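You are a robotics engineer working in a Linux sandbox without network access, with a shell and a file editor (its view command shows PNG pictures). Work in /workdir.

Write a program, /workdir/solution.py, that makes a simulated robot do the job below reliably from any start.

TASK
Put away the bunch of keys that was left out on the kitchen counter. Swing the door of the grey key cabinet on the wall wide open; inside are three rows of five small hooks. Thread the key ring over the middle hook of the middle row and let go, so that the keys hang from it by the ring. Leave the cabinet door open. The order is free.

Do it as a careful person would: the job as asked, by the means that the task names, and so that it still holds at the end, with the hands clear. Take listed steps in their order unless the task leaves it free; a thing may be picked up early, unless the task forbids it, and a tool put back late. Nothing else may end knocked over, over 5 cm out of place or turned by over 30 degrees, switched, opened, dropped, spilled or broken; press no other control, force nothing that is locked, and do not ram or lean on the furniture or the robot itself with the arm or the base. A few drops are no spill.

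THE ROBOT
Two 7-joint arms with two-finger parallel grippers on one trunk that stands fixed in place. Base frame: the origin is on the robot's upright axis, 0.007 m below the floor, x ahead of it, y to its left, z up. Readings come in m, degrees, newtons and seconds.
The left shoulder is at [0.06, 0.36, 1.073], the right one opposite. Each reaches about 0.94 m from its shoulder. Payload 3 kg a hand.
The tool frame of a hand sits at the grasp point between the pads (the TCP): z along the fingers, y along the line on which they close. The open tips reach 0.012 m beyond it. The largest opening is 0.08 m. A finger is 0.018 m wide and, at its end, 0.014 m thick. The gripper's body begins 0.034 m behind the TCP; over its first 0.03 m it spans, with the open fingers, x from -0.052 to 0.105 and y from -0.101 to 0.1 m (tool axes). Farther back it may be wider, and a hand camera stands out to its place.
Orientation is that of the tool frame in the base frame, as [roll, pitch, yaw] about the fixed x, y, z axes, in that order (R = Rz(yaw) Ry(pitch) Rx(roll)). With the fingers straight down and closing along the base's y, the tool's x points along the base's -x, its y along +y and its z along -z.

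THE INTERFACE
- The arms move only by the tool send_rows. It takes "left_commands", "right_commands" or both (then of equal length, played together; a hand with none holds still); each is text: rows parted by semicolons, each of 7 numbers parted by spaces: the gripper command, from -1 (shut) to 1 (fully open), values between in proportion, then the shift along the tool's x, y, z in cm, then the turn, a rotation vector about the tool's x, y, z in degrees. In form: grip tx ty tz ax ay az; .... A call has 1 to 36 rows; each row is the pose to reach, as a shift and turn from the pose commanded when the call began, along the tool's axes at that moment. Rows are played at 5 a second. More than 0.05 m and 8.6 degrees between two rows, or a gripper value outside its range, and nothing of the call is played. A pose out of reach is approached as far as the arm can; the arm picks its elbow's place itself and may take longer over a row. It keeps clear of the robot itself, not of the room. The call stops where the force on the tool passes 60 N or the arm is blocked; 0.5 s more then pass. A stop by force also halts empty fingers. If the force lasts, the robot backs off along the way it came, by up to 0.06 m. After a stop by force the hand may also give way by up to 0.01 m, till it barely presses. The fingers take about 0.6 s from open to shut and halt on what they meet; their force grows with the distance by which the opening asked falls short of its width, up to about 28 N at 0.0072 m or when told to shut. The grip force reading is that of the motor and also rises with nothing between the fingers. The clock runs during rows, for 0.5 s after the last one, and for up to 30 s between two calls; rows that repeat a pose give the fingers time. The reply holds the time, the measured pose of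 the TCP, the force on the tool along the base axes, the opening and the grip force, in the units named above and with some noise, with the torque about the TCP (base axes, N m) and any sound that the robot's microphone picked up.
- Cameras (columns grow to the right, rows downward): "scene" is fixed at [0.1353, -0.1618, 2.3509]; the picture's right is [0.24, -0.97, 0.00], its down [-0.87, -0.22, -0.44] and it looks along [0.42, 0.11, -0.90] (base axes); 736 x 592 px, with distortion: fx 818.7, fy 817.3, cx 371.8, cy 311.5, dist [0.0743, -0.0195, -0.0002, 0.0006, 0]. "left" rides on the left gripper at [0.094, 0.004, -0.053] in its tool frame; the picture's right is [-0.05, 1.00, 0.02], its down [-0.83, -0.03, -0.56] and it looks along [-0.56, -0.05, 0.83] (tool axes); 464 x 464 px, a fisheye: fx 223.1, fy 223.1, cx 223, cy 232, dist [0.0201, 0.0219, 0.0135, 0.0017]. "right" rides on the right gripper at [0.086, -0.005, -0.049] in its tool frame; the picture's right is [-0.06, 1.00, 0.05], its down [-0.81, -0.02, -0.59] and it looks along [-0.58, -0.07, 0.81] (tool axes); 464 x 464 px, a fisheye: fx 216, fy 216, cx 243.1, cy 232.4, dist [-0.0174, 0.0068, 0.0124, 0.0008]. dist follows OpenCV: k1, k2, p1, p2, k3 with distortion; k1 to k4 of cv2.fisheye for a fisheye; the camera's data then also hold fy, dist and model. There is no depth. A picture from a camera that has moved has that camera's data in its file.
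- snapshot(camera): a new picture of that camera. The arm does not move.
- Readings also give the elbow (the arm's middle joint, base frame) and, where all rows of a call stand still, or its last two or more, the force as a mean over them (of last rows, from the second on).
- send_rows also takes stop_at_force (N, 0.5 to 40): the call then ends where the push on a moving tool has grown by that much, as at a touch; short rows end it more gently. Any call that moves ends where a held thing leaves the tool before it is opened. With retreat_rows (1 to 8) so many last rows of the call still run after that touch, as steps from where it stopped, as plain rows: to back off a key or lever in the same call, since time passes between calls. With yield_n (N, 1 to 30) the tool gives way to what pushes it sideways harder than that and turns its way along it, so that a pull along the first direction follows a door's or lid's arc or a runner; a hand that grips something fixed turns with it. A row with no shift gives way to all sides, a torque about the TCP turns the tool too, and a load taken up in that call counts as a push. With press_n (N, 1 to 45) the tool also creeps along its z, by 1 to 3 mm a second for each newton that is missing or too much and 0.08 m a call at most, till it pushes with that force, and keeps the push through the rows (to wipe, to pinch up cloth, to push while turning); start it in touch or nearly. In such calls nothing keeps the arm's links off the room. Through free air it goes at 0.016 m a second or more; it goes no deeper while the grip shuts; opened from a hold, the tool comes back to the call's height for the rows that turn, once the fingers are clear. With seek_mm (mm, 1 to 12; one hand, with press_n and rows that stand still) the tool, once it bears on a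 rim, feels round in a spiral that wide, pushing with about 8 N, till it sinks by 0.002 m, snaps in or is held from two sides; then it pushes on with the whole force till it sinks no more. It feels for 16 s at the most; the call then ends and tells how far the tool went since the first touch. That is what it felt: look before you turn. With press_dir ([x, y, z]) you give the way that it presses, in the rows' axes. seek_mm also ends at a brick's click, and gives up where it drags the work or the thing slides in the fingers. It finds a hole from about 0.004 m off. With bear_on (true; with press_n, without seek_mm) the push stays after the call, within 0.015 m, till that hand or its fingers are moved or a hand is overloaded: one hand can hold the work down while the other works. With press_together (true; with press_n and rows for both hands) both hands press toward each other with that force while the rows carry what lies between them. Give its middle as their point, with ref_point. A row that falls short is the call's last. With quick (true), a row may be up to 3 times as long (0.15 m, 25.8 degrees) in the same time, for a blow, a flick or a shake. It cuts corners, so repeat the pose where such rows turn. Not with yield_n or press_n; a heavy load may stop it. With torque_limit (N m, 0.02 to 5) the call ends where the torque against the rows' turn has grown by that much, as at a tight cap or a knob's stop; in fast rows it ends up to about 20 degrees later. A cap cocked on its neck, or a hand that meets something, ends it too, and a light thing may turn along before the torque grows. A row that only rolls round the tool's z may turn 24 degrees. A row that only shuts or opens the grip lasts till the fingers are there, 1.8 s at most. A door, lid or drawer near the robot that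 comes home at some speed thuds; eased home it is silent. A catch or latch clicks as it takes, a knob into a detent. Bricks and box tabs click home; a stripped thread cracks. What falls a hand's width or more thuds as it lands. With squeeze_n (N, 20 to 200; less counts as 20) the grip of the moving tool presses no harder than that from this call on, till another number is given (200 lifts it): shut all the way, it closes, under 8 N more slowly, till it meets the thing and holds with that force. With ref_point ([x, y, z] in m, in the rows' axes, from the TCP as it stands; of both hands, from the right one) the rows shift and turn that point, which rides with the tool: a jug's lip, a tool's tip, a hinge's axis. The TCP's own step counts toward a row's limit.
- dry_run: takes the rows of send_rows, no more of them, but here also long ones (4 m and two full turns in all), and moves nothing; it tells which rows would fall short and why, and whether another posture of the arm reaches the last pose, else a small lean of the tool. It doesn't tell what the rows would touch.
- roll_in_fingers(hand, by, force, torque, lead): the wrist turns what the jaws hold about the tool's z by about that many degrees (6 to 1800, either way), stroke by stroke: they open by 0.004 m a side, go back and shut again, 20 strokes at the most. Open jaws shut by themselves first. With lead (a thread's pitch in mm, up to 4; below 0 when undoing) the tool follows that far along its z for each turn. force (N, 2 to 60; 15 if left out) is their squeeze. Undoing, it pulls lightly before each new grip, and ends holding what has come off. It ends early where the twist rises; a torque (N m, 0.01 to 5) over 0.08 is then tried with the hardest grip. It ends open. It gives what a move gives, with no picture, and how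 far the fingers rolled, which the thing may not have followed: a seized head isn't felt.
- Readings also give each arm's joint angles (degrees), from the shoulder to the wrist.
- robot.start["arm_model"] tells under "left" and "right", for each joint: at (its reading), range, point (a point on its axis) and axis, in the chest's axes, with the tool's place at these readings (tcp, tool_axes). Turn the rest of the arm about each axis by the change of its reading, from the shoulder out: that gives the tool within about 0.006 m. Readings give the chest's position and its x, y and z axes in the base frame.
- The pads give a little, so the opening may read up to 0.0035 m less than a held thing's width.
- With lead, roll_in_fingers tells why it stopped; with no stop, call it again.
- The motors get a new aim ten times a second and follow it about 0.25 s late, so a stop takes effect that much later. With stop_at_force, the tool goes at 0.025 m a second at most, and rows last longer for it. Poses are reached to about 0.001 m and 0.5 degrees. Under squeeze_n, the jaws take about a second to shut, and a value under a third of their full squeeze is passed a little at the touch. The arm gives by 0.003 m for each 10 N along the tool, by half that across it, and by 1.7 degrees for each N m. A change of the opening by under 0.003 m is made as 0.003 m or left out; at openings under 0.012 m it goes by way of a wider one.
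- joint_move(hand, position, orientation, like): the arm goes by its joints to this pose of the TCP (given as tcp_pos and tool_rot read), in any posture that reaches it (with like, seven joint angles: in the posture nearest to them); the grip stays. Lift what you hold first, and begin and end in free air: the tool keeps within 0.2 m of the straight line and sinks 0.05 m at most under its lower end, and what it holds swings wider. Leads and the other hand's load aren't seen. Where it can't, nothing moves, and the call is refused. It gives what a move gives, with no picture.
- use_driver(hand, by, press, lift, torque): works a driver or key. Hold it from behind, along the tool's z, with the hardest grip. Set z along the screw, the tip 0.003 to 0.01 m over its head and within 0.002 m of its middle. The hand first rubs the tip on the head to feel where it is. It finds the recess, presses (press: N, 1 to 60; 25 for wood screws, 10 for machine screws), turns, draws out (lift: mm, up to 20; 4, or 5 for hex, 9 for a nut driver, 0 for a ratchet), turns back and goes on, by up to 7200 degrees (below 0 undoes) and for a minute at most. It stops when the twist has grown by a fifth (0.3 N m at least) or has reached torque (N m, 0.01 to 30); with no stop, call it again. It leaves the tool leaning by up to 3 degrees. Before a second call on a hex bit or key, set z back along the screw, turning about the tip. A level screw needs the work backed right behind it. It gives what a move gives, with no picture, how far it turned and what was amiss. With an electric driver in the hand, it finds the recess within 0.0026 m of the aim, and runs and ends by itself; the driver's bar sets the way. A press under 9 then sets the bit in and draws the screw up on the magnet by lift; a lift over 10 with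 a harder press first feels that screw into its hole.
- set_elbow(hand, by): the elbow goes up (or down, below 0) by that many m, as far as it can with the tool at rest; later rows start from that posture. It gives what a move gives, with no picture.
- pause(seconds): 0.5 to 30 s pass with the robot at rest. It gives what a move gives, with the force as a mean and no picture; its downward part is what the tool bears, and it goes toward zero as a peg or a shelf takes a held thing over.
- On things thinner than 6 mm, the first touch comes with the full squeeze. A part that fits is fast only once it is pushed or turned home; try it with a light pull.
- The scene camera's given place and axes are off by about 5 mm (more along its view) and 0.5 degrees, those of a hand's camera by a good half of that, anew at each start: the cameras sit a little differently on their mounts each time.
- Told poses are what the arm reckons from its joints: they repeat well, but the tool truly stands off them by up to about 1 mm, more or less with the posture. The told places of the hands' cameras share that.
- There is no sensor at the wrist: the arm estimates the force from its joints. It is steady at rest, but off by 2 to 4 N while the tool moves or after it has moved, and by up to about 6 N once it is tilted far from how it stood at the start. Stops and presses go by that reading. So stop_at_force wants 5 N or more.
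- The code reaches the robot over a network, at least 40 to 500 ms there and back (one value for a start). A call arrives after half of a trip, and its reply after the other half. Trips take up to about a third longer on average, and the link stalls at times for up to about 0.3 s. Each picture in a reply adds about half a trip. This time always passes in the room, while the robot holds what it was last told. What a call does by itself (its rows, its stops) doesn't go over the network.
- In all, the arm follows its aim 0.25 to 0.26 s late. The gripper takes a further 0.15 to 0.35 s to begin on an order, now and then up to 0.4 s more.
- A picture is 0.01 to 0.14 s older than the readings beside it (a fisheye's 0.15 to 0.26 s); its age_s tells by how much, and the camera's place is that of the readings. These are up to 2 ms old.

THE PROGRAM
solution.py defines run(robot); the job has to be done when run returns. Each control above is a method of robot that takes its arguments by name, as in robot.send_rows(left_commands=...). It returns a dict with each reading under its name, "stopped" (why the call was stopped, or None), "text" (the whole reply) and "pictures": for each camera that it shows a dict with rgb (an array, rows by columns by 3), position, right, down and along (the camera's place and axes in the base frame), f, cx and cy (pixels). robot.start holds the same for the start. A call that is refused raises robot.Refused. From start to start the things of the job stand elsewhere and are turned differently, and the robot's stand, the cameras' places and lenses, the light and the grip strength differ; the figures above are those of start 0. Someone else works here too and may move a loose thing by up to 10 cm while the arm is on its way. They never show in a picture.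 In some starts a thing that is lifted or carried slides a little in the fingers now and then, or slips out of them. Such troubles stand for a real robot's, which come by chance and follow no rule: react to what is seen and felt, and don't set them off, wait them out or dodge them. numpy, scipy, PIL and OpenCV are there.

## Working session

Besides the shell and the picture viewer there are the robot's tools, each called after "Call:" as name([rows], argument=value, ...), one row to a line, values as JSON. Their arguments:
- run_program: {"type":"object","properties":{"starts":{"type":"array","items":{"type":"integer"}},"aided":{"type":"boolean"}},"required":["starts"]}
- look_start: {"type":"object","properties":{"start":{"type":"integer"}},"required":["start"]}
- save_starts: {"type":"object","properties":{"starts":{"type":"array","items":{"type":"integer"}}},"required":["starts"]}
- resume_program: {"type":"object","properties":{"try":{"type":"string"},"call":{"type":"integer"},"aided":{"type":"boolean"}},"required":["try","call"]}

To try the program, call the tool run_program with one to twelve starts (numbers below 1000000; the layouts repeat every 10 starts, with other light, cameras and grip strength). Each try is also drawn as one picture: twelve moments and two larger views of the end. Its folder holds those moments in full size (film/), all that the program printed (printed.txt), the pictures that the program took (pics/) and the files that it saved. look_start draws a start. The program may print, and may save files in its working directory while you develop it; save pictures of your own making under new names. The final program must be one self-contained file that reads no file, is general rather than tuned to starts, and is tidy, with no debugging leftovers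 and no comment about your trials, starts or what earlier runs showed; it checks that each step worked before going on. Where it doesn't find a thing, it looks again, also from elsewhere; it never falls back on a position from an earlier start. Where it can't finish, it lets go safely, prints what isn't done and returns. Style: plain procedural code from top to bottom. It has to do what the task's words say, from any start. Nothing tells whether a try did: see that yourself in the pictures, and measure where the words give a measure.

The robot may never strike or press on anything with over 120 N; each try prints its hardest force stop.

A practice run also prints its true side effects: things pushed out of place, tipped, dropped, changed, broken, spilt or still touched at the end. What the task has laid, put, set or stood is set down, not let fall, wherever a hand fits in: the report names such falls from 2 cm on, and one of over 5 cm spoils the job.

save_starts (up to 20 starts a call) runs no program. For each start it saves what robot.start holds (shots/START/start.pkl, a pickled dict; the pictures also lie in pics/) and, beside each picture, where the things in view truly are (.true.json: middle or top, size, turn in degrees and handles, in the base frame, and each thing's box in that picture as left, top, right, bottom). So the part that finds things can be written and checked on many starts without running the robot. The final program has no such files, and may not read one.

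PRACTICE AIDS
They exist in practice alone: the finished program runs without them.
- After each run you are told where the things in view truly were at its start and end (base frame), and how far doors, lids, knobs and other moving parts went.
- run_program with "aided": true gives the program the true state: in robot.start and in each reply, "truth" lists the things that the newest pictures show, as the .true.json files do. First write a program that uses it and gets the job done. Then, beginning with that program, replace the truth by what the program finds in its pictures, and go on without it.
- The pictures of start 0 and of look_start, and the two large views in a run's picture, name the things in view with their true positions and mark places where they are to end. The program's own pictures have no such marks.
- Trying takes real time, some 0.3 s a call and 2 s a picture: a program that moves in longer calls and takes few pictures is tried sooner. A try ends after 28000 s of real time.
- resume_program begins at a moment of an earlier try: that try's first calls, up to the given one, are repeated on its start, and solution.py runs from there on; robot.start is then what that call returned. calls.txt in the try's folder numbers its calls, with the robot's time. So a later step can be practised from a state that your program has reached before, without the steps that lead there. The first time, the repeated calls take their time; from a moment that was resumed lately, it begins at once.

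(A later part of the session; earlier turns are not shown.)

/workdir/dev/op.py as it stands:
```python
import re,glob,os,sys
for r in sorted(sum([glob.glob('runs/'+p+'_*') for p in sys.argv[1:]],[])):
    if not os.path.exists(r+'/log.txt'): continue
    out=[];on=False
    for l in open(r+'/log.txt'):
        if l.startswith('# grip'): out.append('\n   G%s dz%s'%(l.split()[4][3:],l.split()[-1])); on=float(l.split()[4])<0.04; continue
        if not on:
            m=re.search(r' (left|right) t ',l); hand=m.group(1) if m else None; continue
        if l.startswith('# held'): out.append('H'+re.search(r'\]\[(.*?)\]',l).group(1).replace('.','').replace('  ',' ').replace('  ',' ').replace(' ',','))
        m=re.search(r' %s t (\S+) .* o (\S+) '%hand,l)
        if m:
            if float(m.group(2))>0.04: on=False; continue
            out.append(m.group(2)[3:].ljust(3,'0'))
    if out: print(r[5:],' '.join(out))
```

```bash
cd /workdir && ls && cat src/task.py
```

```text
dev
pics
runs
shots
solution.py
src
start0
v
# ---------------------------------------------------------------- working the door

AJAR = 50
CARRY = 15  # pitch of the fingers at which the heads of the held keys rest on the pads


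def before(frame, place, pitch, yaw=0):
    """A tool pose at a place in the cabinet's or the door's frame, facing that thing when yaw is 0."""
    return at(frame, place), facing(turn(UP, yaw) @ -frame[1][:, 1], pitch)


def locate_door(rig, viewpoints):
    for viewpoint in viewpoints:
        go(rig, "left", viewpoint)
        view = look(rig, "left")
        door = spot_door(view)
        if door is not None:
            door, score = fit_upright([view], door, door_outline(), 0.018, 7, blurs=(6, 5, 4, 3, 2, 1, 1, 0, 0, 0))
            note('door', door, score)
            if score > 0.45:
                return door
    raise Trouble("the door of the key cabinet was not found")


def find_cabinet(rig):
    """The cabinet's frame and the door's."""
    overview = [as_view(rig.robot.start["pictures"][hand], tool(rig, hand), rig.lens[hand]) for hand in HANDS]
    viewpoints = [(np.array(place), facing(heading(direction), 30)) for place, direction in
                  (((0.38, 0.2, 1.38), -15), ((0.36, 0.14, 1.46), -40), ((0.34, 0.28, 1.44), 10))]
    tune_camera(rig, "right", overview[1], parking_pose("right"))
    tune_camera(rig, "left", overview[0], viewpoints[0])
    door = locate_door(rig, viewpoints)
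    return swung(door, -angle_to_walls(overview, door)), door


def pull_ajar(rig, cabinet, door):
    """Opens the door halfway by its knob. Returns the cabinet's frame as seen from close by."""
    stand_off = np.array([0.19, 0.17, 0.04])
    swing(rig, "left", before(door, stand_off, 35), [40, 10, 0, 90, 0, 30, -45])
    for squeeze in (30, 200, 200):
        views = []
        for place in (stand_off, KNOB + (0, 0.04, 0)):
            go(rig, "left", before(door, place, 35), opening=0.08)
            views.append(look(rig, "left"))
            door, _ = fit_upright(views, door, door_outline(), 0.007, 2)
            note('door', door, _)
        go(rig, "left", before(door, KNOB, 35), stop_at_force=10)
        go(rig, "left", opening=0, hold=6, squeeze_n=squeeze)
        arc = np.linspace(0, AJAR + bearing(door[1][:, 0], cabinet[1][:, 0]), 20)
        pulled = (holds(rig, "left")
                  and not go(rig, "left", *[before(swung(door, angle), KNOB, 35) for angle in arc], may_stop=True)
                  and holds(rig, "left"))
        go(rig, "left", opening=0.08, hold=3)
        out = np.cross(UP, rig.aim["left"][1][:, 1])
        nudge(rig, "left", out * 0.06)
        if pulled:
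            go(rig, "left", before(cabinet, (0.08, 0.36, 0.03), 40))
            return door[0], cabinet[1]
        door = door[0], wall_axes(np.cross(UP, out))
        door = locate_door(rig, [before(door, stand_off + shift, 35) for shift in ((0, 0, 0.04), (-0.05, 0.08, 0.08))])
    raise Trouble("the door could not be pulled open")


def push_wide_open(rig, cabinet):
    """Pushes the door on from inside with the side of the left hand. Tells whether it is seen wide open."""
    sweep = [before(cabinet, 0.26 * heading(angle) + (0.106, -0.075, 0.11), CARRY) for angle in np.linspace(45, 98, 30)]
    for place in ((0.2, 0.26, 0.14), (0.18, 0.2, 0.11)):
        go(rig, "left", before(cabinet, (0.33, 0.29, 0.11), CARRY), before(cabinet, (0.33, 0.115, 0.11), CARRY))
        go(rig, "left", *sweep, may_stop=True)
        go(rig, "left", before(cabinet, place, CARRY, 20))
        if door_angle(look(rig, "left"), cabinet) > 90:
            return True
    return False


# ---------------------------------------------------------------- fetching the keys

LOWEST_KEY, TOP_KEY = FAN[0][0], FAN[-1][0]
GRIP_REACH = 0.0242
PINCH_OPENING = 0.047
FINGERTIP = 0.012
FREE_AIR = (-0.09, 0.13, -0.3), (-0.06, 0.55, -0.28)  # over the counter, clear of the microwave and the wall


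def blade_grip(keys, key):
    """Where the jaws take an outer key's blade together with the middle one's tip; and that blade's direction."""
    place = heading(key) * GRIP_REACH - heading(key + 90) * math.copysign(0.003, key)
    return at(keys, place), keys[1] @ heading(key)


def glide(rig, cabinet, position, yaw, **options):
    """Moves the left hand over the counter, fingers down, turning its camera to a yaw from the wall's normal."""
    out = cabinet[1][:, 1]
    start, axes = rig.aim["left"]
    way = zip(np.linspace(start, position, 3), np.linspace(bearing(axes[:, 0], out), yaw, 3))
    return go(rig, "left", *[from_above(rig, "left", p, turn(UP, a) @ out) for p, a in way][1:], **options)


def measure_keys(rig, cabinet, guess):
    """The keys, a ledge of what they lie on and two close views; None if they are not near the guessed place."""
    lookout = at(cabinet, np.clip(within(cabinet, guess) + (0.02, 0, 0.07), *FREE_AIR))
    views = []
    for yaw in sorted((-10, 50), key=lambda yaw: abs(yaw - bearing(rig.aim["left"][1][:, 0], cabinet[1][:, 1]))):
        glide(rig, cabinet, lookout, yaw, opening=PINCH_OPENING)
        views.append(look(rig, "left"))
    keys, _ = spot_flat(views, keys_outline(), (guess, np.eye(3)), (0.05, 0.05), np.linspace(-0.025, 0.025, 11))
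    keys, score = fit_upright(views, keys, keys_outline(), 0.005, 3)
    note('keys', keys, score)
    if score < 0.32 or np.linalg.norm(keys[0] - guess) > 0.04:
        return None
    find_ledge = plaque_ledge if on_plaques(cabinet, keys) else counter_ledge
    ledge, score = find_ledge(views, cabinet, keys)
    note('ledge', within(cabinet, ledge[0]), score)
    return (keys, ledge, views) if score > 0.3 else None


def find_keys(rig, cabinet):
    """Looks for the keys on the counter, from one place after another, and measures them."""
    counter = at(cabinet, (-0.13, 0.25, -0.375)), cabinet[1][:, [1, 0, 2]]
    for place, yaw in (((-0.05, 0.32, -0.15), 0), ((-0.06, 0.22, -0.23), 30), ((-0.04, 0.38, -0.2), 60)) * 2:
        glide(rig, cabinet, at(cabinet, place), yaw)
        guess, score = spot_flat([look(rig, "left")], keys_outline(), counter, (0.25, 0.11), (-0.02, 0, 0.02))
        note('keys', guess, score)
        found = score > 0.26 and measure_keys(rig, cabinet, guess[0])
        if found:
            return found
    raise Trouble("the keys were not found on the counter")


def look_again(rig, hand, keys, views):
    """The keys' pose refined by one more picture; None if they no longer lie there."""
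    views.append(look(rig, hand))
    keys, score = fit_upright(views, keys, keys_outline(), 0.002, 1.5)
    note('keys', keys, score)
    return keys if score > 0.25 else None


def drag_keys(rig, cabinet, keys, goal):
    """Slides the keys along the counter and then across it to a place, with the shut left hand bearing on them."""
    start = np.maximum(within(cabinet, keys[0]), (-0.17, 0.04, COUNTER_TOP))  # short of the microwave and the wall
    if not glide(rig, cabinet, at(cabinet, start + UP * 0.06), 90, opening=0, stop_at_force=10):
        feel(rig, "left", -UP * 0.055, step=0.004)
        end = within(cabinet, goal)
        height = within(cabinet, rig.aim["left"][0])[2]
        way = [from_above(rig, "left", at(cabinet, (x, end[1], height)), cabinet[1][:, 0]) for x in (start[0], end[0])]
        go(rig, "left", *way, step=0.006, press_n=7, press_dir=(-rig.aim["left"][1][2]).tolist(), may_stop=True)
    nudge(rig, "left", UP * 0.04)


def shift_keys(rig, cabinet, keys, views, key, goal):
    """Pinches the keys with the left fingertips and lays them down at a pose close by."""
    front = cabinet[1][:, 0]
    place, blade = blade_grip(keys, key)
    yaw = bearing(blade, front) + (90 if bearing(blade, front) < 45 else -90)
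    glide(rig, cabinet, place + UP * 0.05 + front * 0.015, yaw)
    blocked = glide(rig, cabinet, place + UP * 0.022, yaw, stop_at_force=10)
    lift = UP * (0.0025 if on_plaques(cabinet, keys) else 0)  # tips that rest on a plaque would drag it along
    keys = None if blocked else look_again(rig, "left", keys, views)
    if keys is not None:
        place, _ = blade_grip(keys, key)
        go(rig, "left", (place + UP * 0.02, rig.aim["left"][1]), step=0.004)
        feel(rig, "left", -UP * 0.019)
        nudge(rig, "left", 0.28 * lift)
        go(rig, "left", opening=0, hold=5, squeeze_n=20)
        note('pinch', keys, 0)
    if holds(rig, "left"):
        grasp = within(keys, rig.aim["left"][0])
        shift, twist = goal[0] - keys[0], bearing(goal[1][:, 0], keys[1][:, 0])
        way = []
        for part in np.linspace(0, 1, 7):
            carried = keys[0] + shift * (part, part, 0) + lift, turn(UP, twist * part) @ keys[1]
            way.append(from_above(rig, "left", at(carried, grasp), turn(UP, yaw + twist * part) @ cabinet[1][:, 1]))
        go(rig, "left", *way, (way[-1][0] - 0.6 * lift, way[-1][1]), step=0.006, hold=1, stop_at_force=15)
    go(rig, "left", opening=PINCH_OPENING, hold=3)
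    nudge(rig, "left", UP * 0.03, step=0.02)


def lay_over_edge(rig, cabinet, overhang):
    """Lays the keys so that the lowest one's blade juts out over a ledge. Returns their pose."""
    found = None
    for _ in range(10):
        keys, ledge, views = found or find_keys(rig, cabinet)
        out = ledge[1][:, 0]
        place, blade = blade_grip(keys, LOWEST_KEY)
        depth, aside, _ = within(ledge, keys[0])
        note('over', (within(ledge, place)[0], bearing(blade, out)), 0)
        if not on_plaques(cabinet, keys) and (depth < -0.08 or abs(aside) > 0.025):
            goal = at(ledge, (-0.05, 0, 0))
            drag_keys(rig, cabinet, keys, goal)
        elif within(ledge, place)[0] > overhang - 0.0035 + 0.037 * abs(np.cross(blade, out)[2]):
            return keys
        elif -120 < bearing(blade_grip(keys, TOP_KEY)[1], cabinet[1][:, 0]) < -20:
            goal = at(ledge, (-0.03, -0.008, 0))
            shift_keys(rig, cabinet, keys, views, TOP_KEY, (goal, flat_axes(cabinet[1][:, 0], -TOP_KEY)))
        else:
            goal = at(ledge, (overhang - GRIP_REACH, -0.012, 0))
            shift_keys(rig, cabinet, keys, views, LOWEST_KEY, (goal, flat_axes(out, -LOWEST_KEY)))
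        found = measure_keys(rig, cabinet, goal)
    raise Trouble("the keys could not be laid ready for a firm grip")


def take_keys(rig, hand, keys):
    """Grips the overhanging blades squarely.

    Returns where the keys lay, their pose in the tool frame and the width of the grip; or None.
    """
    place, blade = blade_grip(keys, LOWEST_KEY)
    views = []
    for offset in (UP * 0.07 - blade * 0.04, UP * 0.028):
        go(rig, hand, from_above(rig, hand, place + offset, blade), opening=PINCH_OPENING)
        keys = look_again(rig, hand, keys, views)
        if keys is None:
            return None
        place, blade = blade_grip(keys, LOWEST_KEY)
    _, axes = from_above(rig, hand, place + UP * 0.022, blade)
    start = place + UP * 0.0025 - blade * (FINGERTIP * axes[:, 2] @ blade)  # leaning tips have to pass the ledge too
    go(rig, hand, (start + UP * 0.02, axes), step=0.004)
    if not feel(rig, hand, -UP * 0.02) and tool(rig, hand)[0][2] < start[2] + 0.0015:
        go(rig, hand, opening=0, hold=7, squeeze_n=30)
    note('grip', keys, 0)
    width = rig.now[hand + "_opening"]
    if not 0.033 < width < 0.038:
        go(rig, hand, opening=PINCH_OPENING, hold=4)
        return None
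    nudge(rig, hand, UP * 0.005, step=0.003, may_stop=True)
    if axes[2, 0] < -0.04:
        # Only blades that lie square to the pads stay put. A hand that had to lean
        # therefore draws back and rights itself while the ring rests on the plaque.
        go(rig, hand, from_above(rig, hand, start + blade * 0.028 + UP * 0.008, blade), step=0.006, may_stop=True)
        nudge(rig, hand, -UP * 0.011, step=0.002, hold=3, may_stop=True)
        nudge(rig, hand, UP * 0.011, step=0.004, may_stop=True)
    square = facing(-blade, 90)
    return keys, (within((start, square), keys[0]), square.T @ keys[1]), width


def set_down(rig, hand, depth):
    """Lowers the keys till the hand meets what is below, lets go and rises again."""
    feel(rig, hand, -UP * depth)
    go(rig, hand, opening=PINCH_OPENING, hold=4)
    nudge(rig, hand, UP * 0.05, step=0.012)


def turn_ring_up(rig, cabinet, hand, keys, held, width):
    """Raises the keys, brings them in over the counter and turns them upright. Tells whether they still sit well."""
    place, blade = blade_grip(keys, LOWEST_KEY)
    level = [from_above(rig, hand, place + UP * rise - blade * inward, blade)
             for rise, inward in ((0.016, 0), (0.02, 0.035), (0.042, 0.035))]
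    x, y, _ = within(cabinet, level[-1][0])
    halfway = before(cabinet, (x, y, COUNTER_TOP + 0.075), 60, 15 if hand == "left" else 83)
    upright = before(cabinet, (x, y, COUNTER_TOP + 0.16), *((CARRY, 0) if hand == "left" else (22, 83)))
    go(rig, hand, *level, step=0.008, may_stop=True)
    if holds(rig, hand):
        go(rig, hand, halfway, upright, may_stop=True)
    view = look(rig, hand)
    if not holds(rig, hand):
        return False
    seen, score = fit_held(view, held)
    note('held', seen, score)
    twisted = np.linalg.norm(turn_between(held[1], seen[1])) > 6.5 or rig.now[hand + "_opening"] < width - 0.00045
    if score > 0.28 and not twisted:
        return True
    go(rig, hand, halfway, (halfway[0], level[-1][1]), stop_at_force=15)
    set_down(rig, hand, 0.08)
    return False


def carry_clear(rig, cabinet, hand):
    """Takes the upright keys out of the door's swing. Tells whether they are still held."""
    place, yaw = ((-0.04, 0.29, 0.11), 0) if hand == "left" else ((0, 0.28, -0.08), 83)
    go(rig, hand, before(cabinet, place, CARRY, yaw), may_stop=True)
    if not holds(rig, hand):
        return False
    if hand == "right":  # by the joints, as the wrist straightens on this way and could wind itself up
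        swing(rig, hand, before(cabinet, (0.3, 0.36, 0.16), CARRY, 90), [30, -45, 15, 135, 25, 20, -15])
        go(rig, hand, before(cabinet, (0.46, 0.2, 0.15), CARRY, 45), before(cabinet, (0.65, 0.06, 0.12), CARRY))
    elif abs(rig.now["left_joint angles"][4]) > 100:
        swing(rig, hand, before(cabinet, (0.05, 0.3, 0.13), CARRY), [10, -30, 0, 110, 60, 25, -60])
    return holds(rig, hand)


def fetch_keys(rig, cabinet, hand):
    """Gets the keys into a hand, ring upward, clear of the door's swing. Returns their pose in the tool frame."""
    for overhang in (0.015, 0.016, 0.017) * 4:
        swing(rig, "left", before(cabinet, (-0.05, 0.32, -0.15), 90), [10, 20, 0, 90, 0, 70, -30])
        keys = lay_over_edge(rig, cabinet, overhang)
        if hand == "right":
            glide(rig, cabinet, at(cabinet, (0, 0.35, -0.15)), 30)
            swing(rig, "left", before(cabinet, (0.15, 0.62, 0.15), 90), [30, -30, 0, 90, 0, 120, -45])
            go(rig, "right", before(cabinet, (0.42, 0.38, 0.08), 70, 90))
            swing(rig, "right", before(cabinet, (0.03, 0.36, -0.2), 75, 90), [60, 25, -25, 90, 15, 50, -10])
        taken = take_keys(rig, hand, keys)
        if taken and turn_ring_up(rig, cabinet, hand, *taken) and carry_clear(rig, cabinet, hand):
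            return taken[1]
        nudge(rig, hand, UP * 0.04, step=0.012, opening=PINCH_OPENING)
        if hand == "right":
            go(rig, "right", before(cabinet, (0.1, 0.36, -0.1), 60, 90), before(cabinet, (0.42, 0.38, 0.08), 70, 90))
            park(rig, "right")
        else:
            go(rig, "left", before(cabinet, (-0.03, 0.32, -0.15), 50))
    raise Trouble("the keys could not be picked up")


# ---------------------------------------------------------------- hanging the keys

EYE = RING - (0.0025, 0, 0)


def locate_hooks(rig, cabinet, hand):
    """The cabinet's frame, refined by pictures of its inside."""
    for shift in ((0, 0, 0), (0.02, 0.02, -0.02)):
        views = []
        for place in np.add([(0.2, 0.16, 0.11), (0.15, 0.035, 0.09), (0.2, 0.025, 0.03)], shift):
            go(rig, hand, before(cabinet, place, CARRY))
            views.append(look(rig, hand))
        refined, score = fit_upright(views, cabinet, cabinet_outline(), 0.005, 1.2)
        note('cabinet', refined, score)
        if score > 0.4:
            return refined
    raise Trouble("the hooks were not found")


def ring_at(cabinet, held, place):
    """The tool pose that brings the free part of the ring to a place in the cabinet, leaning toward the wall."""
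    position, axes = before(cabinet, place, 22)
    return position - axes @ at(held, EYE), axes


def hang_keys(rig, cabinet, hand, held):
    """Threads the ring over the middle hook, lets go once a tug shows that it has caught, and looks."""
    for correction in (0, 0.003, -0.003, 0):
        cabinet = locate_hooks(rig, cabinet, hand)
        out = cabinet[1][:, 1]
        path = np.array([HOOK_TIP + (0, 0.02, 0.006), HOOK_TIP, HOOK_BOWL + (0, 0.004, 0), HOOK_BOWL]) + UP * correction
        go(rig, hand, ring_at(cabinet, held, path[0]), step=0.015)
        if not holds(rig, hand):
            raise Trouble("the keys slipped out of the hand")
        held, _ = fit_held(look(rig, hand), held)
        note('held', held, _)
        way = [ring_at(cabinet, held, place) for place in path]
        go(rig, hand, *way, step=0.003, stop_at_force=8)
        if (rig.aim[hand][0] - way[-1][0]) @ out < 0.005 and (
                feel(rig, hand, out * 0.004 - UP * 0.018, step=0.001) or feel(rig, hand, out * 0.03)):
            break
        go(rig, hand, way[0], step=0.003, stop_at_force=10)
    else:
        raise Trouble("the ring did not go over the hook")
    go(rig, hand, opening=0.07, hold=6)
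    nudge(rig, hand, out * 0.04, step=0.005)
    seen = []
    for place in ((0.17, 0.06, 0.02), (0.22, 0.2, 0.03)):
        go(rig, hand, before(cabinet, place, 30))
        seen.append(keys_hang(look(rig, hand), cabinet))
    if not any(seen):
        raise Trouble("the keys are not seen on the hook")


# ---------------------------------------------------------------- the job

def let_go(rig, cabinet, hand):
    """Sets keys that are still held down on the counter, beyond the door's swing, and opens the hand."""
    if not holds(rig, hand):
        return
    yaw = 30 if hand == "left" else 90
    way = [before(cabinet, (0.0, 0.39, -0.25), 70, yaw), before(cabinet, (-0.085, 0.39, -0.34), 80, yaw)]
    if within(cabinet, rig.aim[hand][0])[0] > 0.1:
        way.insert(0, before(cabinet, (0.3, 0.3, 0), 45, yaw / 2))
    if go(rig, hand, *way, stop_at_force=15):
        raise Trouble("the way back to the counter is blocked")
    set_down(rig, hand, 0.06)


def run(robot):
    rig = set_up(robot)
    door_open = keys_hung = False
    cabinet, hand = None, "left"
    try:
        cabinet, door = find_cabinet(rig)
        if in_reach(rig, "left", *before(cabinet, (0.15, -0.05, -0.03), 30)):
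            cabinet = pull_ajar(rig, cabinet, door)
            held = fetch_keys(rig, cabinet, hand)
        else:
            hand = "right"
            held = fetch_keys(rig, cabinet, hand)
            cabinet = pull_ajar(rig, cabinet, door)
        door_open = push_wide_open(rig, cabinet)
        if hand == "right":
            go(rig, "left", before(cabinet, (0.2, 0.42, 0.1), 55))
            park(rig, "left")
            go(rig, "right", before(cabinet, (0.4, 0.1, 0.08), CARRY))
        hang_keys(rig, cabinet, hand, held)
        keys_hung = True
    except (Trouble, robot.Refused) as trouble:
        print(f"Stopping: {trouble}.")
        try:
            let_go(rig, cabinet, hand)
        except (Trouble, robot.Refused) as hindrance:
            print(f"The keys could not be set down: {hindrance}.")
    if not door_open:
        print("Not done: the cabinet door is not seen wide open.")
    if not keys_hung:
        print("Not done: the keys do not hang on the middle hook.")
```

```bash
cd /workdir && cat src/core.py src/find.py
```

```text
"""Hangs the bunch of keys from the counter on the middle hook of the key cabinet.

The left hand pulls the door ajar by its knob and lays the keys so that their blades
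overhang an edge. The hand that reaches the hook takes them by the blades, which leaves
the ring free. The left hand pushes the door wide open, and the ring is threaded.

A pose is a pair (position, axes as columns). Lengths are in m and angles in degrees.
The cabinet's frame sits on the hinge at the door's mid-height; its axes run along the
wall toward the door's free edge, out of the wall, and up.
"""
import itertools
import math
from types import SimpleNamespace

import cv2
import numpy as np
from scipy.spatial.transform import Rotation

UP = np.array([0.0, 0.0, 1.0])
HANDS = ("left", "right")


class Trouble(Exception):
    """A step could not be done."""


# ---------------------------------------------------------------- geometry

def unit(v):
    v = np.asarray(v, float)
    return v / np.linalg.norm(v, axis=-1, keepdims=True)


def heading(angle):
    return np.array([math.cos(math.radians(angle)), math.sin(math.radians(angle)), 0.0])


def bearing(direction, zero):
    """Angle about the vertical from one direction to another, within half a turn."""
    return math.degrees(math.atan2(np.cross(zero, direction)[2], np.dot(zero[:2], direction[:2])))


def turn(axis, angle):
    return Rotation.from_rotvec(unit(axis) * angle, degrees=True).as_matrix()


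def turn_between(axes, other):
    """Rotation vector, in the first axes, that leads to the other ones."""
    return Rotation.from_matrix(axes.T @ other).as_rotvec(degrees=True)


def facing(direction, pitch):
    """Tool axes with the fingers pitched down from a level direction and the camera below."""
    z = direction * math.cos(math.radians(pitch)) - UP * math.sin(math.radians(pitch))
    y = np.cross(UP, direction)
    return np.column_stack([np.cross(y, z), y, z])


def flat_axes(direction, angle):
    """Level axes whose x is turned by an angle from a direction."""
    x = turn(UP, angle) @ direction
    return np.column_stack([x, np.cross(UP, x), UP])


def at(pose, points):
    """Base-frame places of points given in the frame of a pose."""
    return pose[0] + np.asarray(points, float) @ pose[1].T


def within(pose, points):
    """Places of base-frame points in the frame of a pose."""
    return (points - pose[0]) @ pose[1]


def swung(pose, angle):
    """The frame of the door when it is opened by a further angle."""
    return pose[0], turn(UP, -angle) @ pose[1]


# ---------------------------------------------------------------- moving the arms

def set_up(robot):
    rig = SimpleNamespace(robot=robot, now=dict(robot.start), aim={}, grip={}, shoulder={}, lens={})
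    for hand in HANDS:
        rig.aim[hand] = tool(rig, hand)
        rig.grip[hand] = 1.0
        rig.shoulder[hand] = np.add(rig.now["chest position"], rig.now["arm_model"][hand]["point"][0])
        rig.lens[hand] = np.zeros(3)
    return rig


def tool(rig, hand):
    axes = Rotation.from_euler("xyz", rig.now[hand + "_tool_rot"], degrees=True).as_matrix()
    return np.array(rig.now[hand + "_tcp_pos"], float), axes


def holds(rig, hand):
    """Whether the jaws are shut on something as wide as the knob or the fanned blades."""
    return rig.grip[hand] < 0 and rig.now[hand + "_opening"] > 0.015


def in_reach(rig, hand, position, axes):
    """Whether the arm reaches a pose with its elbow still a little bent."""
    fingers = axes[:, 2]
    wrist = position - 0.207 * fingers - rig.shoulder[hand]
    return math.hypot(wrist @ fingers, np.linalg.norm(np.cross(wrist, fingers)) - 0.088) < 0.712


def from_above(rig, hand, position, camera_side):
    """A pose with level jaws and the fingers as nearly straight down as the arm's reach allows."""
    for lean in sorted(range(-45, 46), key=abs):
        axes = facing(-camera_side, 90 + lean)
        if in_reach(rig, hand, position, axes):
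            return position, axes
    raise Trouble(f"the keys are out of the {hand} arm's reach")


def rest(rig, hand, seconds):
    rig.now.update(rig.robot.pause(seconds=seconds))
    rig.aim[hand] = tool(rig, hand)


def apart(pose, other):
    """How much two poses differ, with a degree counted as 3 mm."""
    return np.linalg.norm(other[0] - pose[0]) + 0.003 * np.linalg.norm(turn_between(pose[1], other[1]))


def in_steps(first, way, step):
    """The poses, a short step apart, that lead from one pose through others."""
    poses = []
    for (start, start_axes), (position, axes) in zip([first, *way], way):
        twist = turn_between(start_axes, axes)
        count = math.ceil(max(1, np.linalg.norm(position - start) / step, np.linalg.norm(twist) / 7))
        for part in np.arange(1, count + 1) / count:
            turned = Rotation.from_rotvec(twist * part, degrees=True).as_matrix()
            poses.append((start + (position - start) * part, start_axes @ turned))
    return poses


def go(rig, hand, *way, step=0.03, opening=None, hold=0, may_stop=False, **options):
    """Moves a tool through poses. Tells whether it was stopped, where a stop is allowed for."""
    if opening is not None:
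        rig.grip[hand] = opening / 0.04 - 1
    poses = in_steps(rig.aim[hand], way, step) + [way[-1] if way else rig.aim[hand]] * hold
    for _ in range(20):
        batch, aim = poses[:36], rig.aim[hand]
        rows = [[rig.grip[hand], *within(aim, p) * 100, *turn_between(aim[1], a)] for p, a in batch]
        text = "; ".join(" ".join(f"{value:.4f}" for value in row) for row in rows)
        rig.now.update(rig.robot.send_rows(**{hand + "_commands": text}, **options))
        stopped, reached = rig.now["stopped"], tool(rig, hand)
        fell_short = "out of reach" in rig.now["text"] or apart(reached, batch[-1]) > 0.025
        rig.aim[hand] = reached if stopped or fell_short else batch[-1]
        if stopped and may_stop:
            rest(rig, hand, 1.5)  # jaws that have lost their load shut in this time
        if stopped and (may_stop or "stop_at_force" in options):
            return True
        if stopped:
            raise Trouble(f"the {hand} hand was stopped on its way")
        if fell_short:  # the call ended at the row in question, so the rest is sent anew
            misses = [apart(reached, pose) for pose in batch]
            if min(misses) > 0.04:
                break
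            poses = in_steps(reached, poses[np.argmin(misses) + 1:], step)
        else:
            poses = poses[36:]
        if not poses:
            return False
    raise Trouble(f"the {hand} hand fell short of its goal")


def nudge(rig, hand, shift, **options):
    position, axes = rig.aim[hand]
    return go(rig, hand, (position + shift, axes), **options)


def feel(rig, hand, shift, step=0.002):
    """Shifts a tool slowly and tells whether it met something. Only a stop that recurs on the spot counts."""
    position, axes = rig.aim[hand]
    last_stop = None
    for _ in range(5):
        if not go(rig, hand, (position + shift, axes), step=step, hold=2, stop_at_force=6):
            return False
        stop = rig.aim[hand][0] @ unit(shift)
        if last_stop is not None and stop < last_stop + 0.0015:
            break
        last_stop = stop
    return True


def swing(rig, hand, goal, posture):
    """Takes the arm through free air to a pose, if it can in a posture like the given joint angles."""
    angles = Rotation.from_matrix(goal[1]).as_euler("xyz", degrees=True).tolist()
    for wish in ({"like": posture}, {}):
        try:
            rig.now.update(rig.robot.joint_move(hand=hand, position=goal[0].tolist(), orientation=angles, **wish))
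        except rig.robot.Refused:
            continue
        rig.aim[hand] = tool(rig, hand)
        if rig.now["stopped"]:
            raise Trouble(f"the {hand} hand was stopped on its way")
        return
    go(rig, hand, goal)


def parking_pose(hand):
    return np.array([0.22, 0.45 if hand == "left" else -0.36, 1.45]), facing(heading(0), 90)


def park(rig, hand):
    swing(rig, hand, parking_pose(hand), [0, -40, 0, 90, 0, 125, -20])


# ---------------------------------------------------------------- the hands' cameras

def pad_outline():
    """The edges of the open hand's black pads that its own camera sees, in the tool frame."""
    side = strokes([(8.8, 40.3, 9.4), (8.8, 49.3, 9.4), (8.8, 49.3, -5.5)], 2.3)
    back = strokes([(8.8, 48.6, -5.5), (-8.8, 48.6, -5.5), (-8.8, 40.3, -5.5), (-8.8, 40.3, 9.4)], 3)
    pad = np.concatenate([side, back]) / 1000
    return np.concatenate([pad, pad * [1, -1, 1]])


def lens_offset(view):
    """How far a camera sits off its told place, judged by the pads; and how clearly they are seen."""
    return fit([view], lambda shifts: at(view.hand, pad_outline() - shifts[:, None, None]), np.full(3, 0.005))


def tune_camera(rig, hand, view, next_pose):
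    """Corrects a camera's place by a picture, or by one from the hand's next pose if that is unclear."""
    shift, score = lens_offset(view)
    go(rig, hand, next_pose)
    if score < 0.6:
        shift, score = lens_offset(look(rig, hand))
    note('lens', shift, score)
    if score > 0.4:
        rig.lens[hand] = shift


# ---------------------------------------------------------------- seeing the cabinet

KNOB = np.array([0.253, 0.026, -0.036])
LOCK = np.array([0.263, 0.004, 0.079])
LABEL = np.array([0.1285, 0.0, 0.079])
MIDDLE_RAIL = np.array([0.1505, -0.0683, 0.026])
HOOK_TIP = MIDDLE_RAIL + (0, 0.027, -0.0107)
HOOK_BOWL = MIDDLE_RAIL + (0, 0.015, -0.018)


def wall_axes(along):
    return np.column_stack([along, np.cross(along, UP), UP])


def door_rim(depth):
    corners = [(0.003, depth, -0.177), (0.297, depth, -0.177), (0.297, depth, 0.177), (0.003, depth, 0.177)]
    return strokes(corners, 0.012, closed=True)


def door_outline():
    return np.concatenate([door_rim(0.002), circle(KNOB, 0.0175, 1, 0.006), circle(LOCK, 0.011, 1, 0.006)])


def cabinet_outline():
    """The front rim of the open cabinet, its three rails and the stems of their hooks."""
    corners = np.array([(-1, 0, -1), (1, 0, -1), (1, 0, 1), (-1, 0, 1)])
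    parts = [strokes((MIDDLE_RAIL[0], -0.018, 0) + corners * half, 0.025)
             for half in ((0.15, 0, 0.18), (0.138, 0, 0.168))]
    for row, edge in itertools.product((-1, 0, 1), (-1, 1)):
        rail = MIDDLE_RAIL + UP * 0.11 * row
        parts.append(strokes(rail + [(-0.13, 0, 0.01 * edge), (0.13, 0, 0.01 * edge)], 0.02))
        for x in np.arange(-2, 3) * 0.052 + 0.0015 * edge:
            parts.append(strokes(rail + [(x, 0.0065, -0.002), (x, 0.0065, -0.015)], 0.005))
    return np.concatenate(parts)


def angle_to_walls(views, door):
    """How far a door stands open, judged by the headings that most level edges in the room share."""
    tried, votes = np.arange(-6, 36, 0.25), 0
    for view in views:
        field = blurred(view.edges, 2.5)[:int(pixels(view, view.hand[0])[1]) - 30]
        rows, columns = np.nonzero(np.linalg.norm(field, axis=2) > 0.35)
        places = np.c_[columns, rows]
        across = np.arctan2(field[rows, columns, 1], field[rows, columns, 0]) / 2
        planes = unit(np.cross(rays(view, places), rays(view, places + np.c_[-np.sin(across), np.cos(across)])))
        planes = planes[np.linalg.norm((places - view.centre) / view.focal, axis=1) < 0.95] @ door[1]
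        misses = np.radians(tried)[:, None] + np.arctan2(planes[:, 1], planes[:, 0])
        weights = (abs(planes[:, 2]) > 0.15) * (1 - planes[:, 2] ** 2)
        votes = votes + np.exp(60 * (np.cos(4 * misses) - 1)) @ weights
    return tried[votes.argmax()]


def label_pattern(grain):
    canvas = np.zeros((200, 700), np.uint8)
    cv2.putText(canvas, "CHAVES", (30, 150), cv2.FONT_HERSHEY_SIMPLEX, 4, 255, 16)
    left, top, width, height = cv2.boundingRect(canvas)
    size = round(0.161 / grain), round(0.028 / grain)
    word = cv2.resize(canvas[top:top + height, left:left + width], size, interpolation=cv2.INTER_AREA)
    return blurred(np.pad(word, 5).astype(np.float32), 0.8)


def likeness(image, pattern):
    """Normalised correlation with a pattern, damped where the image is flat."""
    window = pattern.shape[::-1]
    variance = cv2.blur(image ** 2, window) - cv2.blur(image, window) ** 2
    kernel = (pattern - pattern.mean()) / (pattern.std() * pattern.size)
    return cv2.filter2D(image, -1, kernel) / np.sqrt(variance + 0.03 ** 2)


def spot_door(view):
    """A rough pose of the door, from the word written on it; None if that is not in the picture."""
    grain = 0.003
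    pattern = label_pattern(grain)
    grey = np.log(view.rgb.mean(axis=2, dtype=np.float32) + 10)
    down, across = np.mgrid[-100:100, -230:230] * grain
    best, door = 0.6, None
    for angle in range(0, 360, 12):
        axes = wall_axes(heading(angle))
        if axes[:, 1] @ view.pose[1][:, 2] > 0:
            continue
        for distance in np.geomspace(0.2, 0.9, 34):
            plane = at((view.pose[0], axes), np.dstack([across, np.full_like(down, -distance), -down]))
            _, score, _, (column, row) = cv2.minMaxLoc(likeness(sample(grey, pixels(view, plane)), pattern))
            if score > best:
                best, door = score, (plane[row, column] - axes @ LABEL, axes)
    return door


def door_angle(view, cabinet):
    """How far the door stands open, judged by its upper edge and its free edge as seen from inside."""
    angles = np.arange(30, 130)
    outline = strokes([(0.02, -0.016, 0.177), (0.297, -0.016, 0.177), (0.297, -0.016, 0.0)], 0.008)
    scores = agreement(view, blurred(view.edges, 2), np.array([at(swung(cabinet, a), outline) for a in angles]))
    note('angle', (angles[scores.argmax()], scores[:55].max()), scores.max())
    return angles[scores.argmax()]


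# ---------------------------------------------------------------- seeing the keys

RING = np.array([-0.0222, -0.0008, 0.0])
FAN = ((-30.0, -0.0011), (1.4, 0.0011), (32.5, 0.0034))
KEYS_HEIGHT = 0.0035
PLAQUE = np.array([0.055, 0.0375, 0.0])
COUNTER_FRONT, COUNTER_TOP = -0.03, -0.39


def keys_outline():
    """The ring and the three keys that fan out from it along x, as seen from above."""
    sides = [strokes([(9.5, 10.9, 0), (25.6, 10.9, 0)], 2.4), strokes([(30.6, 4.3, 0), (55, 4.3, 0)], 3.5)]
    ends = [strokes([(x, -half, 0), (x, half, 0)], 2.4) for x, half in ((6.5, 8), (28.6, 8), (57, 2))]
    key = np.concatenate(sides + [side * [1, -1, 1] for side in sides] + ends + [circle((13.2, 0, 0), 3.5, 2, 2.8)])
    outline = circle(UP * 0.0014, 0.0135, 2, 0.0027)
    for angle, height in FAN:
        covered = np.all(abs(outline.mean(axis=1) @ turn(UP, angle) - (0.0177, 0, 0)) < 0.0115, axis=1)
        outline = np.concatenate([outline[~covered], at((UP * height, turn(UP, angle)), key / 1000)])
    return RING + outline


def plaque_outline():
    return strokes(PLAQUE * [(1, 1, 0), (-1, 1, 0), (-1, -1, 0), (1, -1, 0)], 0.004, closed=True)


def spot_flat(views, outline, area, extent, heights):
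    """The level pose within an area at which an outline matches the pictures best; and its score."""
    grain, margin = 0.0012, 60
    rows, columns = (np.arange(-half, half, grain) for half in np.add(extent[::-1], margin * grain))
    planes = [at(area, np.dstack(np.broadcast_arrays(columns, rows[:, None], height))) for height in heights]
    fields = [blurred(np.mean([edge_field(sample(view.rgb, pixels(view, plane))) for view in views], axis=0), 0.8)
              for plane in planes]
    best, pose = -1, None
    for angle in range(0, 360, 5):
        ends = outline @ turn(UP, angle).T
        x, y, _ = unit(ends[:, 1] - ends[:, 0]).T
        column, row, _ = np.round(ends.mean(axis=1) / grain).astype(int).T + margin
        kernel = np.zeros((2 * margin + 1, 2 * margin + 1, 2), np.float32)
        kernel[row, column] = np.c_[y * y - x * x, -2 * x * y] / len(ends)
        for plane, field in zip(planes, fields):
            scores = sum(cv2.matchTemplate(field[..., k], kernel[..., k], cv2.TM_CCORR) for k in (0, 1))
            _, score, _, (column, row) = cv2.minMaxLoc(scores)
            if score > best:
                best, pose = score, (plane[row + margin, column + margin], area[1] @ turn(UP, angle))
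    return pose, best


def on_plaques(cabinet, keys):
    return within(cabinet, keys[0])[2] > COUNTER_TOP + 0.015


def plaque_ledge(views, cabinet, keys):
    """The middle of the top plaque's front edge, at the height of the keys on it, with x pointing outward."""
    plaque, _ = spot_flat(views, plaque_outline(), keys, (0.07, 0.07), [-KEYS_HEIGHT])
    plaque, score = fit_upright(views, plaque, plaque_outline(), 0.003, 2)
    note('plaque', plaque, score)
    side = max(range(0, 360, 90), key=lambda side: plaque[1] @ heading(side) @ cabinet[1][:, 0])
    return (at(plaque, heading(side) * PLAQUE + UP * KEYS_HEIGHT), plaque[1] @ turn(UP, side)), score


def counter_ledge(views, cabinet, keys):
    """The ledge for keys on the bare counter: the nearest place on its front edge that is clear of the plaques."""
    plaque, _ = spot_flat(views, plaque_outline(), keys, (0.16, 0.16), [0.02])
    _, distance, height = within(cabinet, keys[0])
    gap = distance - within(cabinet, plaque[0])[1]
    distance += math.copysign(max(0, 0.125 - abs(gap)), gap)
    ledge = at(cabinet, (COUNTER_FRONT, distance, height)), flat_axes(cabinet[1][:, 0], 0)
    edge = strokes([(0, -0.08, -KEYS_HEIGHT), (0, 0.08, -KEYS_HEIGHT)], 0.004)
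    from_inside = min(views, key=lambda view: within(ledge, view.pose[0])[0])
    return fit_upright([from_inside], ledge, edge, (0.003, 0, 0), 1)


def fit_held(view, held):
    """The pose of the keys in the tool frame, brought up to date with a picture; and its score."""
    outline = at(held, keys_outline())
    spread = np.array([0.003, 0.001, 0.0003, 2, 2, 1.5])
    change, score = fit([view], lambda changes: placed(moved(view.hand, changes), outline), spread)
    slide = moved((np.zeros(3), np.eye(3)), change)
    return (at(slide, held[0]), slide[1] @ held[1]), score


def keys_hang(view, cabinet):
    """Whether a picture shows the keys hanging by their ring from the middle hook."""
    out = cabinet[1][:, 1]
    hook = at(cabinet, HOOK_BOWL), np.column_stack([-UP, np.cross(UP, out), out])
    outline = keys_outline() - RING + (0.0095, 0, 0)
    spread = np.array([0.001, 0.001, 0.003, 12, 3, 3])
    _, score = fit([view], lambda changes: placed(moved(hook, changes), outline), spread)
    note('hang', 0, score)
    return score > 0.3
```

```bash
cd /workdir && ls runs | tail -20 && python dev/op.py 070 | head -80; cat dev/mk
```

```text
065_start149
066_start200
066_start201
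066_start202
066_start203
066_start204
066_start205
066_start206
066_start207
066_start208
066_start209
067_start204
068_start204
069_start204
070_start204
070_start211
070_start214
070_start217
070_start218
070_start219
070_start204 
   G355 dz2.9 355 355 355 H-178,-0,-31 355 355 355 355 355 355 355 355 H-180,0,-31 355 355 355
070_start211 
   G354 dz2.2 354 354 354 H-179,0,-31 354 354 354 354 354 354 354 354 H-180,1,-29 354 354 354
070_start214 
   G355 dz2.2 355 355 355 H180,-1,-32 353 352 352 352 352 352 352 352 H-178,1,-29 352 352 352
070_start217 
   G353 dz2.7 353 353 000
070_start218 
   G353 dz2.4 353 353 353 H-180,0,-29 353 353 353 353 353 353 353 353 H-178,2,-29 353 353 350
070_start219 
   G356 dz2.8 356 356 356 356 354 354 H-178,6,-31 345 000
#!/bin/bash
cd /workdir
if [ "$1" = final ]; then cat src/core.py src/see.py src/find.py src/task.py | grep -v "^ *note(" > solution.py
else cat src/core.py src/see.py src/find.py src/task.py $@ dev/proxy.py > solution.py; fi
python -c "import ast;ast.parse(open('solution.py').read())"; wc -l solution.py
```

```bash
cd /workdir && cat runs/070_start219/printed.txt | cut -c1-260 | tail -70; ls runs/070_start219 runs/070_start219/pics
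```

```text
REFUSED fetch_keys/carry_clear joint_move it found no way there; nothing moved
Stopping: the right hand was stopped on its way.
Not done: the cabinet door is not seen wide open.
Not done: the keys do not hang on the middle hook.
cpu 16
runs/070_start219:
calls.txt
film
film.png
log.txt
notes.pkl
pics
printed.txt
snap001_locate_door.pkl
snap002_find_keys.pkl
snap003_measure_keys.pkl
snap004_measure_keys.pkl
snap005_look_again.pkl
snap006_measure_keys.pkl
snap007_measure_keys.pkl
snap008_look_again.pkl
snap009_measure_keys.pkl
snap010_measure_keys.pkl
snap011_look_again.pkl
snap012_look_again.pkl
snap013_turn_ring_up.pkl
solution.py
start.pkl

runs/070_start219/pics:
000_left.json
000_left.png
000_right.json
000_right.png
000_scene.json
000_scene.png
006_left.json
006_left.png
011_left.json
011_left.png
015_left.json
015_left.png
018_left.json
018_left.png
024_left.json
024_left.png
038_left.json
038_left.png
041_left.json
041_left.png
046_left.json
046_left.png
060_left.json
060_left.png
063_left.json
063_left.png
073_right.json
073_right.png
076_right.json
076_right.png
091_right.json
091_right.png
```

```bash
cd /workdir && cat runs/070_start217/printed.txt | cut -c1-260 | sed -n 40,100p; cat dev/proxy.py; cat dev/op.py
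```

```text
import pickle, time as _time
np.set_printoptions(precision=4, suppress=True, linewidth=200)
class Proxy:
    def __init__(s, robot):
        s.r = robot; s.start = robot.start; s.Refused = robot.Refused; s.n = 0; s.k = 0
        s.last = {k: v for k, v in robot.start.items() if k != 'pictures'}; s.log = open('log.txt', 'w'); s.truth = {}
        s.keep(robot.start); pickle.dump(dict(robot.start), open('start.pkl', 'wb'))
    def keep(s, r):
        t = r.get('truth') or []
        if isinstance(t, dict): t = t['things']
        s.seen = [x['name'] for x in t]
        for x in t: s.truth[x['name'] + ('%.3f' % x['centre'][2] if 'plaque' in x['name'] else '')] = x
    def thing(s, name):
        return [v for k, v in s.truth.items() if name in k]
    def __getattr__(s, name):
        def call(**kw):
            import sys
            f = sys._getframe(1); names = []
            while f and f.f_code.co_name != 'run': names.append(f.f_code.co_name); f = f.f_back
            where = '/'.join(x for x in names[::-1] if x not in ('go', 'nudge', 'swing', 'look', '<listcomp>'))
            try: r = getattr(s.r, name)(**kw)
            except s.Refused as e:
                print('REFUSED', where, name, str(e)[:150]); raise
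            s.k += 1
            s.last.update({k: v for k, v in r.items() if k != 'pictures'}); L = s.last
            h = kw.get('hand') or kw.get('camera') or ('left' if 'left_commands' in kw else 'right')
            if name == 'snapshot':
                s.n += 1; s.keep(r)
                pickle.dump({'pic': r['pictures'][h], 'truth': r.get('truth'), 'read': dict(L), 'tag': where, 'cam': h}, open('snap%03d_%s.pkl' % (s.n, where.split('/')[-1]), 'wb'))
                print(s.k, 'snap', s.n, where, file=s.log, flush=True)
            elif name != 'pause':
                print(s.k, name, where, h, 't', L['time'], 'p', L[h + '_tcp_pos'], 'F', L[h + '_wrist_force'], 'o', L[h + '_opening'], L[h + '_grip_force'], 'q', [round(q) for q in L[h + '_joint angles']], r.get('stopped') or '', ' / '.join(l[:260] for l in r['text'].split('\n') if l and not l.startswith(('time', 'left_', 'right_', 'chest', 'stopped', 'head', 'left joints', 'right joints'))), file=s.log, flush=True)
            return r
        return call
def note(what, x, score):
    import sys
    P = _P[0]; f = sys._getframe(1); msg = ''
    mm = lambda v: str(np.round(np.asarray(v) * 1000, 1).tolist()).replace(' ', '')
    k = P.thing('bunch'); d = P.thing('cabinet door'); q = P.thing('plaque')
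    hand = f.f_locals.get('hand', 'left'); T = tool(SimpleNamespace(now=P.last), hand)
    pickle.dump((P.n, what, x, score), P.notes); P.notes.flush()
    if what in ('lens', 'ledge'): msg = mm(x)
    if what in ('over', 'angle'): msg = '%.4f %.2f' % x
    if what in ('pinch', 'grip'): msg = 'o %.4f dz %.1f' % (P.last[hand + '_opening'], (T[0][2] - x[0][2]) * 1000)
    if what == 'held': msg = mm(x[0]) + str(Rotation.from_matrix(x[1]).as_euler('xyz', degrees=True).round()) + ' o %.4f' % P.last[hand + '_opening'] + (' err ' + mm(x[0] - within(T, np.array(k[0]['centre']))) if k else '')
    if what == 'keys' and k: msg = mm(x[0] - k[0]['centre']) + ' %.0f' % bearing(x[1][:, 0], heading(k[0]['yaw'])) + (' TILT %s' % k[0]['tilt'] if k[0].get('tilt') else '')
    if what == 'plaque' and q:
        q = max(q, key=lambda t: t['centre'][2]); msg = mm(x[0] - q['centre'] - UP * 0.004) + ' %.0f' % ((bearing(x[1][:, 0], heading(q['yaw'])) + 90) % 180 - 90)
    if what == 'door' and d: msg = mm(x[0] - d[0]['pivot']) + mm(at(x, KNOB) - d[0]['handles'][0])
    if what == 'cabinet' and d: msg = mm(x[0] - d[0]['pivot'])
    print('#', what, '%.2f' % score, msg, file=P.log, flush=True)
def peek(rig, tag, hand='left'):
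    P = _P[0]; P.snapshot(camera=hand); T = tool(rig, hand)
    k = P.thing('bunch')[0]; q = max(P.thing('plaque'), key=lambda t: t['centre'][2])
    print('# peek', tag, 'o', rig.now[hand + '_opening'], 'z', T[0][2], 'Fz', rig.now[hand + '_wrist_force'][2], 'keys', (within(T, np.array(k['centre'])) * 1000).round(1), round(bearing(heading(k['yaw']), T[1][:, 0])), k.get('tilt'), 'plaque', q['centre'][:2], q['yaw'], 'roll %.2f' % math.degrees(T[1][2, 1]), file=P.log, flush=True)
_P = []
_run = run
def run(robot):
    t = _time.process_time()
    p = Proxy(robot); _P[:] = [p]; p.notes = open('notes.pkl', 'wb')
    try: _run(p)
    except Trouble as e: print('TROUBLE', e, p.last['text'][:300])
    print('cpu', round(_time.process_time() - t))
import re,glob,os,sys
for r in sorted(sum([glob.glob('runs/'+p+'_*') for p in sys.argv[1:]],[])):
    if not os.path.exists(r+'/log.txt'): continue
    out=[];on=False
    for l in open(r+'/log.txt'):
        if l.startswith('# grip'): out.append('\n   G%s dz%s'%(l.split()[4][3:],l.split()[-1])); on=float(l.split()[4])<0.04; continue
        if not on:
            m=re.search(r' (left|right) t ',l); hand=m.group(1) if m else None; continue
        if l.startswith('# held'): out.append('H'+re.search(r'\]\[(.*?)\]',l).group(1).replace('.','').replace('  ',' ').replace('  ',' ').replace(' ',','))
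        m=re.search(r' %s t (\S+) .* o (\S+) '%hand,l)
        if m:
            if float(m.group(2))>0.04: on=False; continue
            out.append(m.group(2)[3:].ljust(3,'0'))
    if out: print(r[5:],' '.join(out))
```

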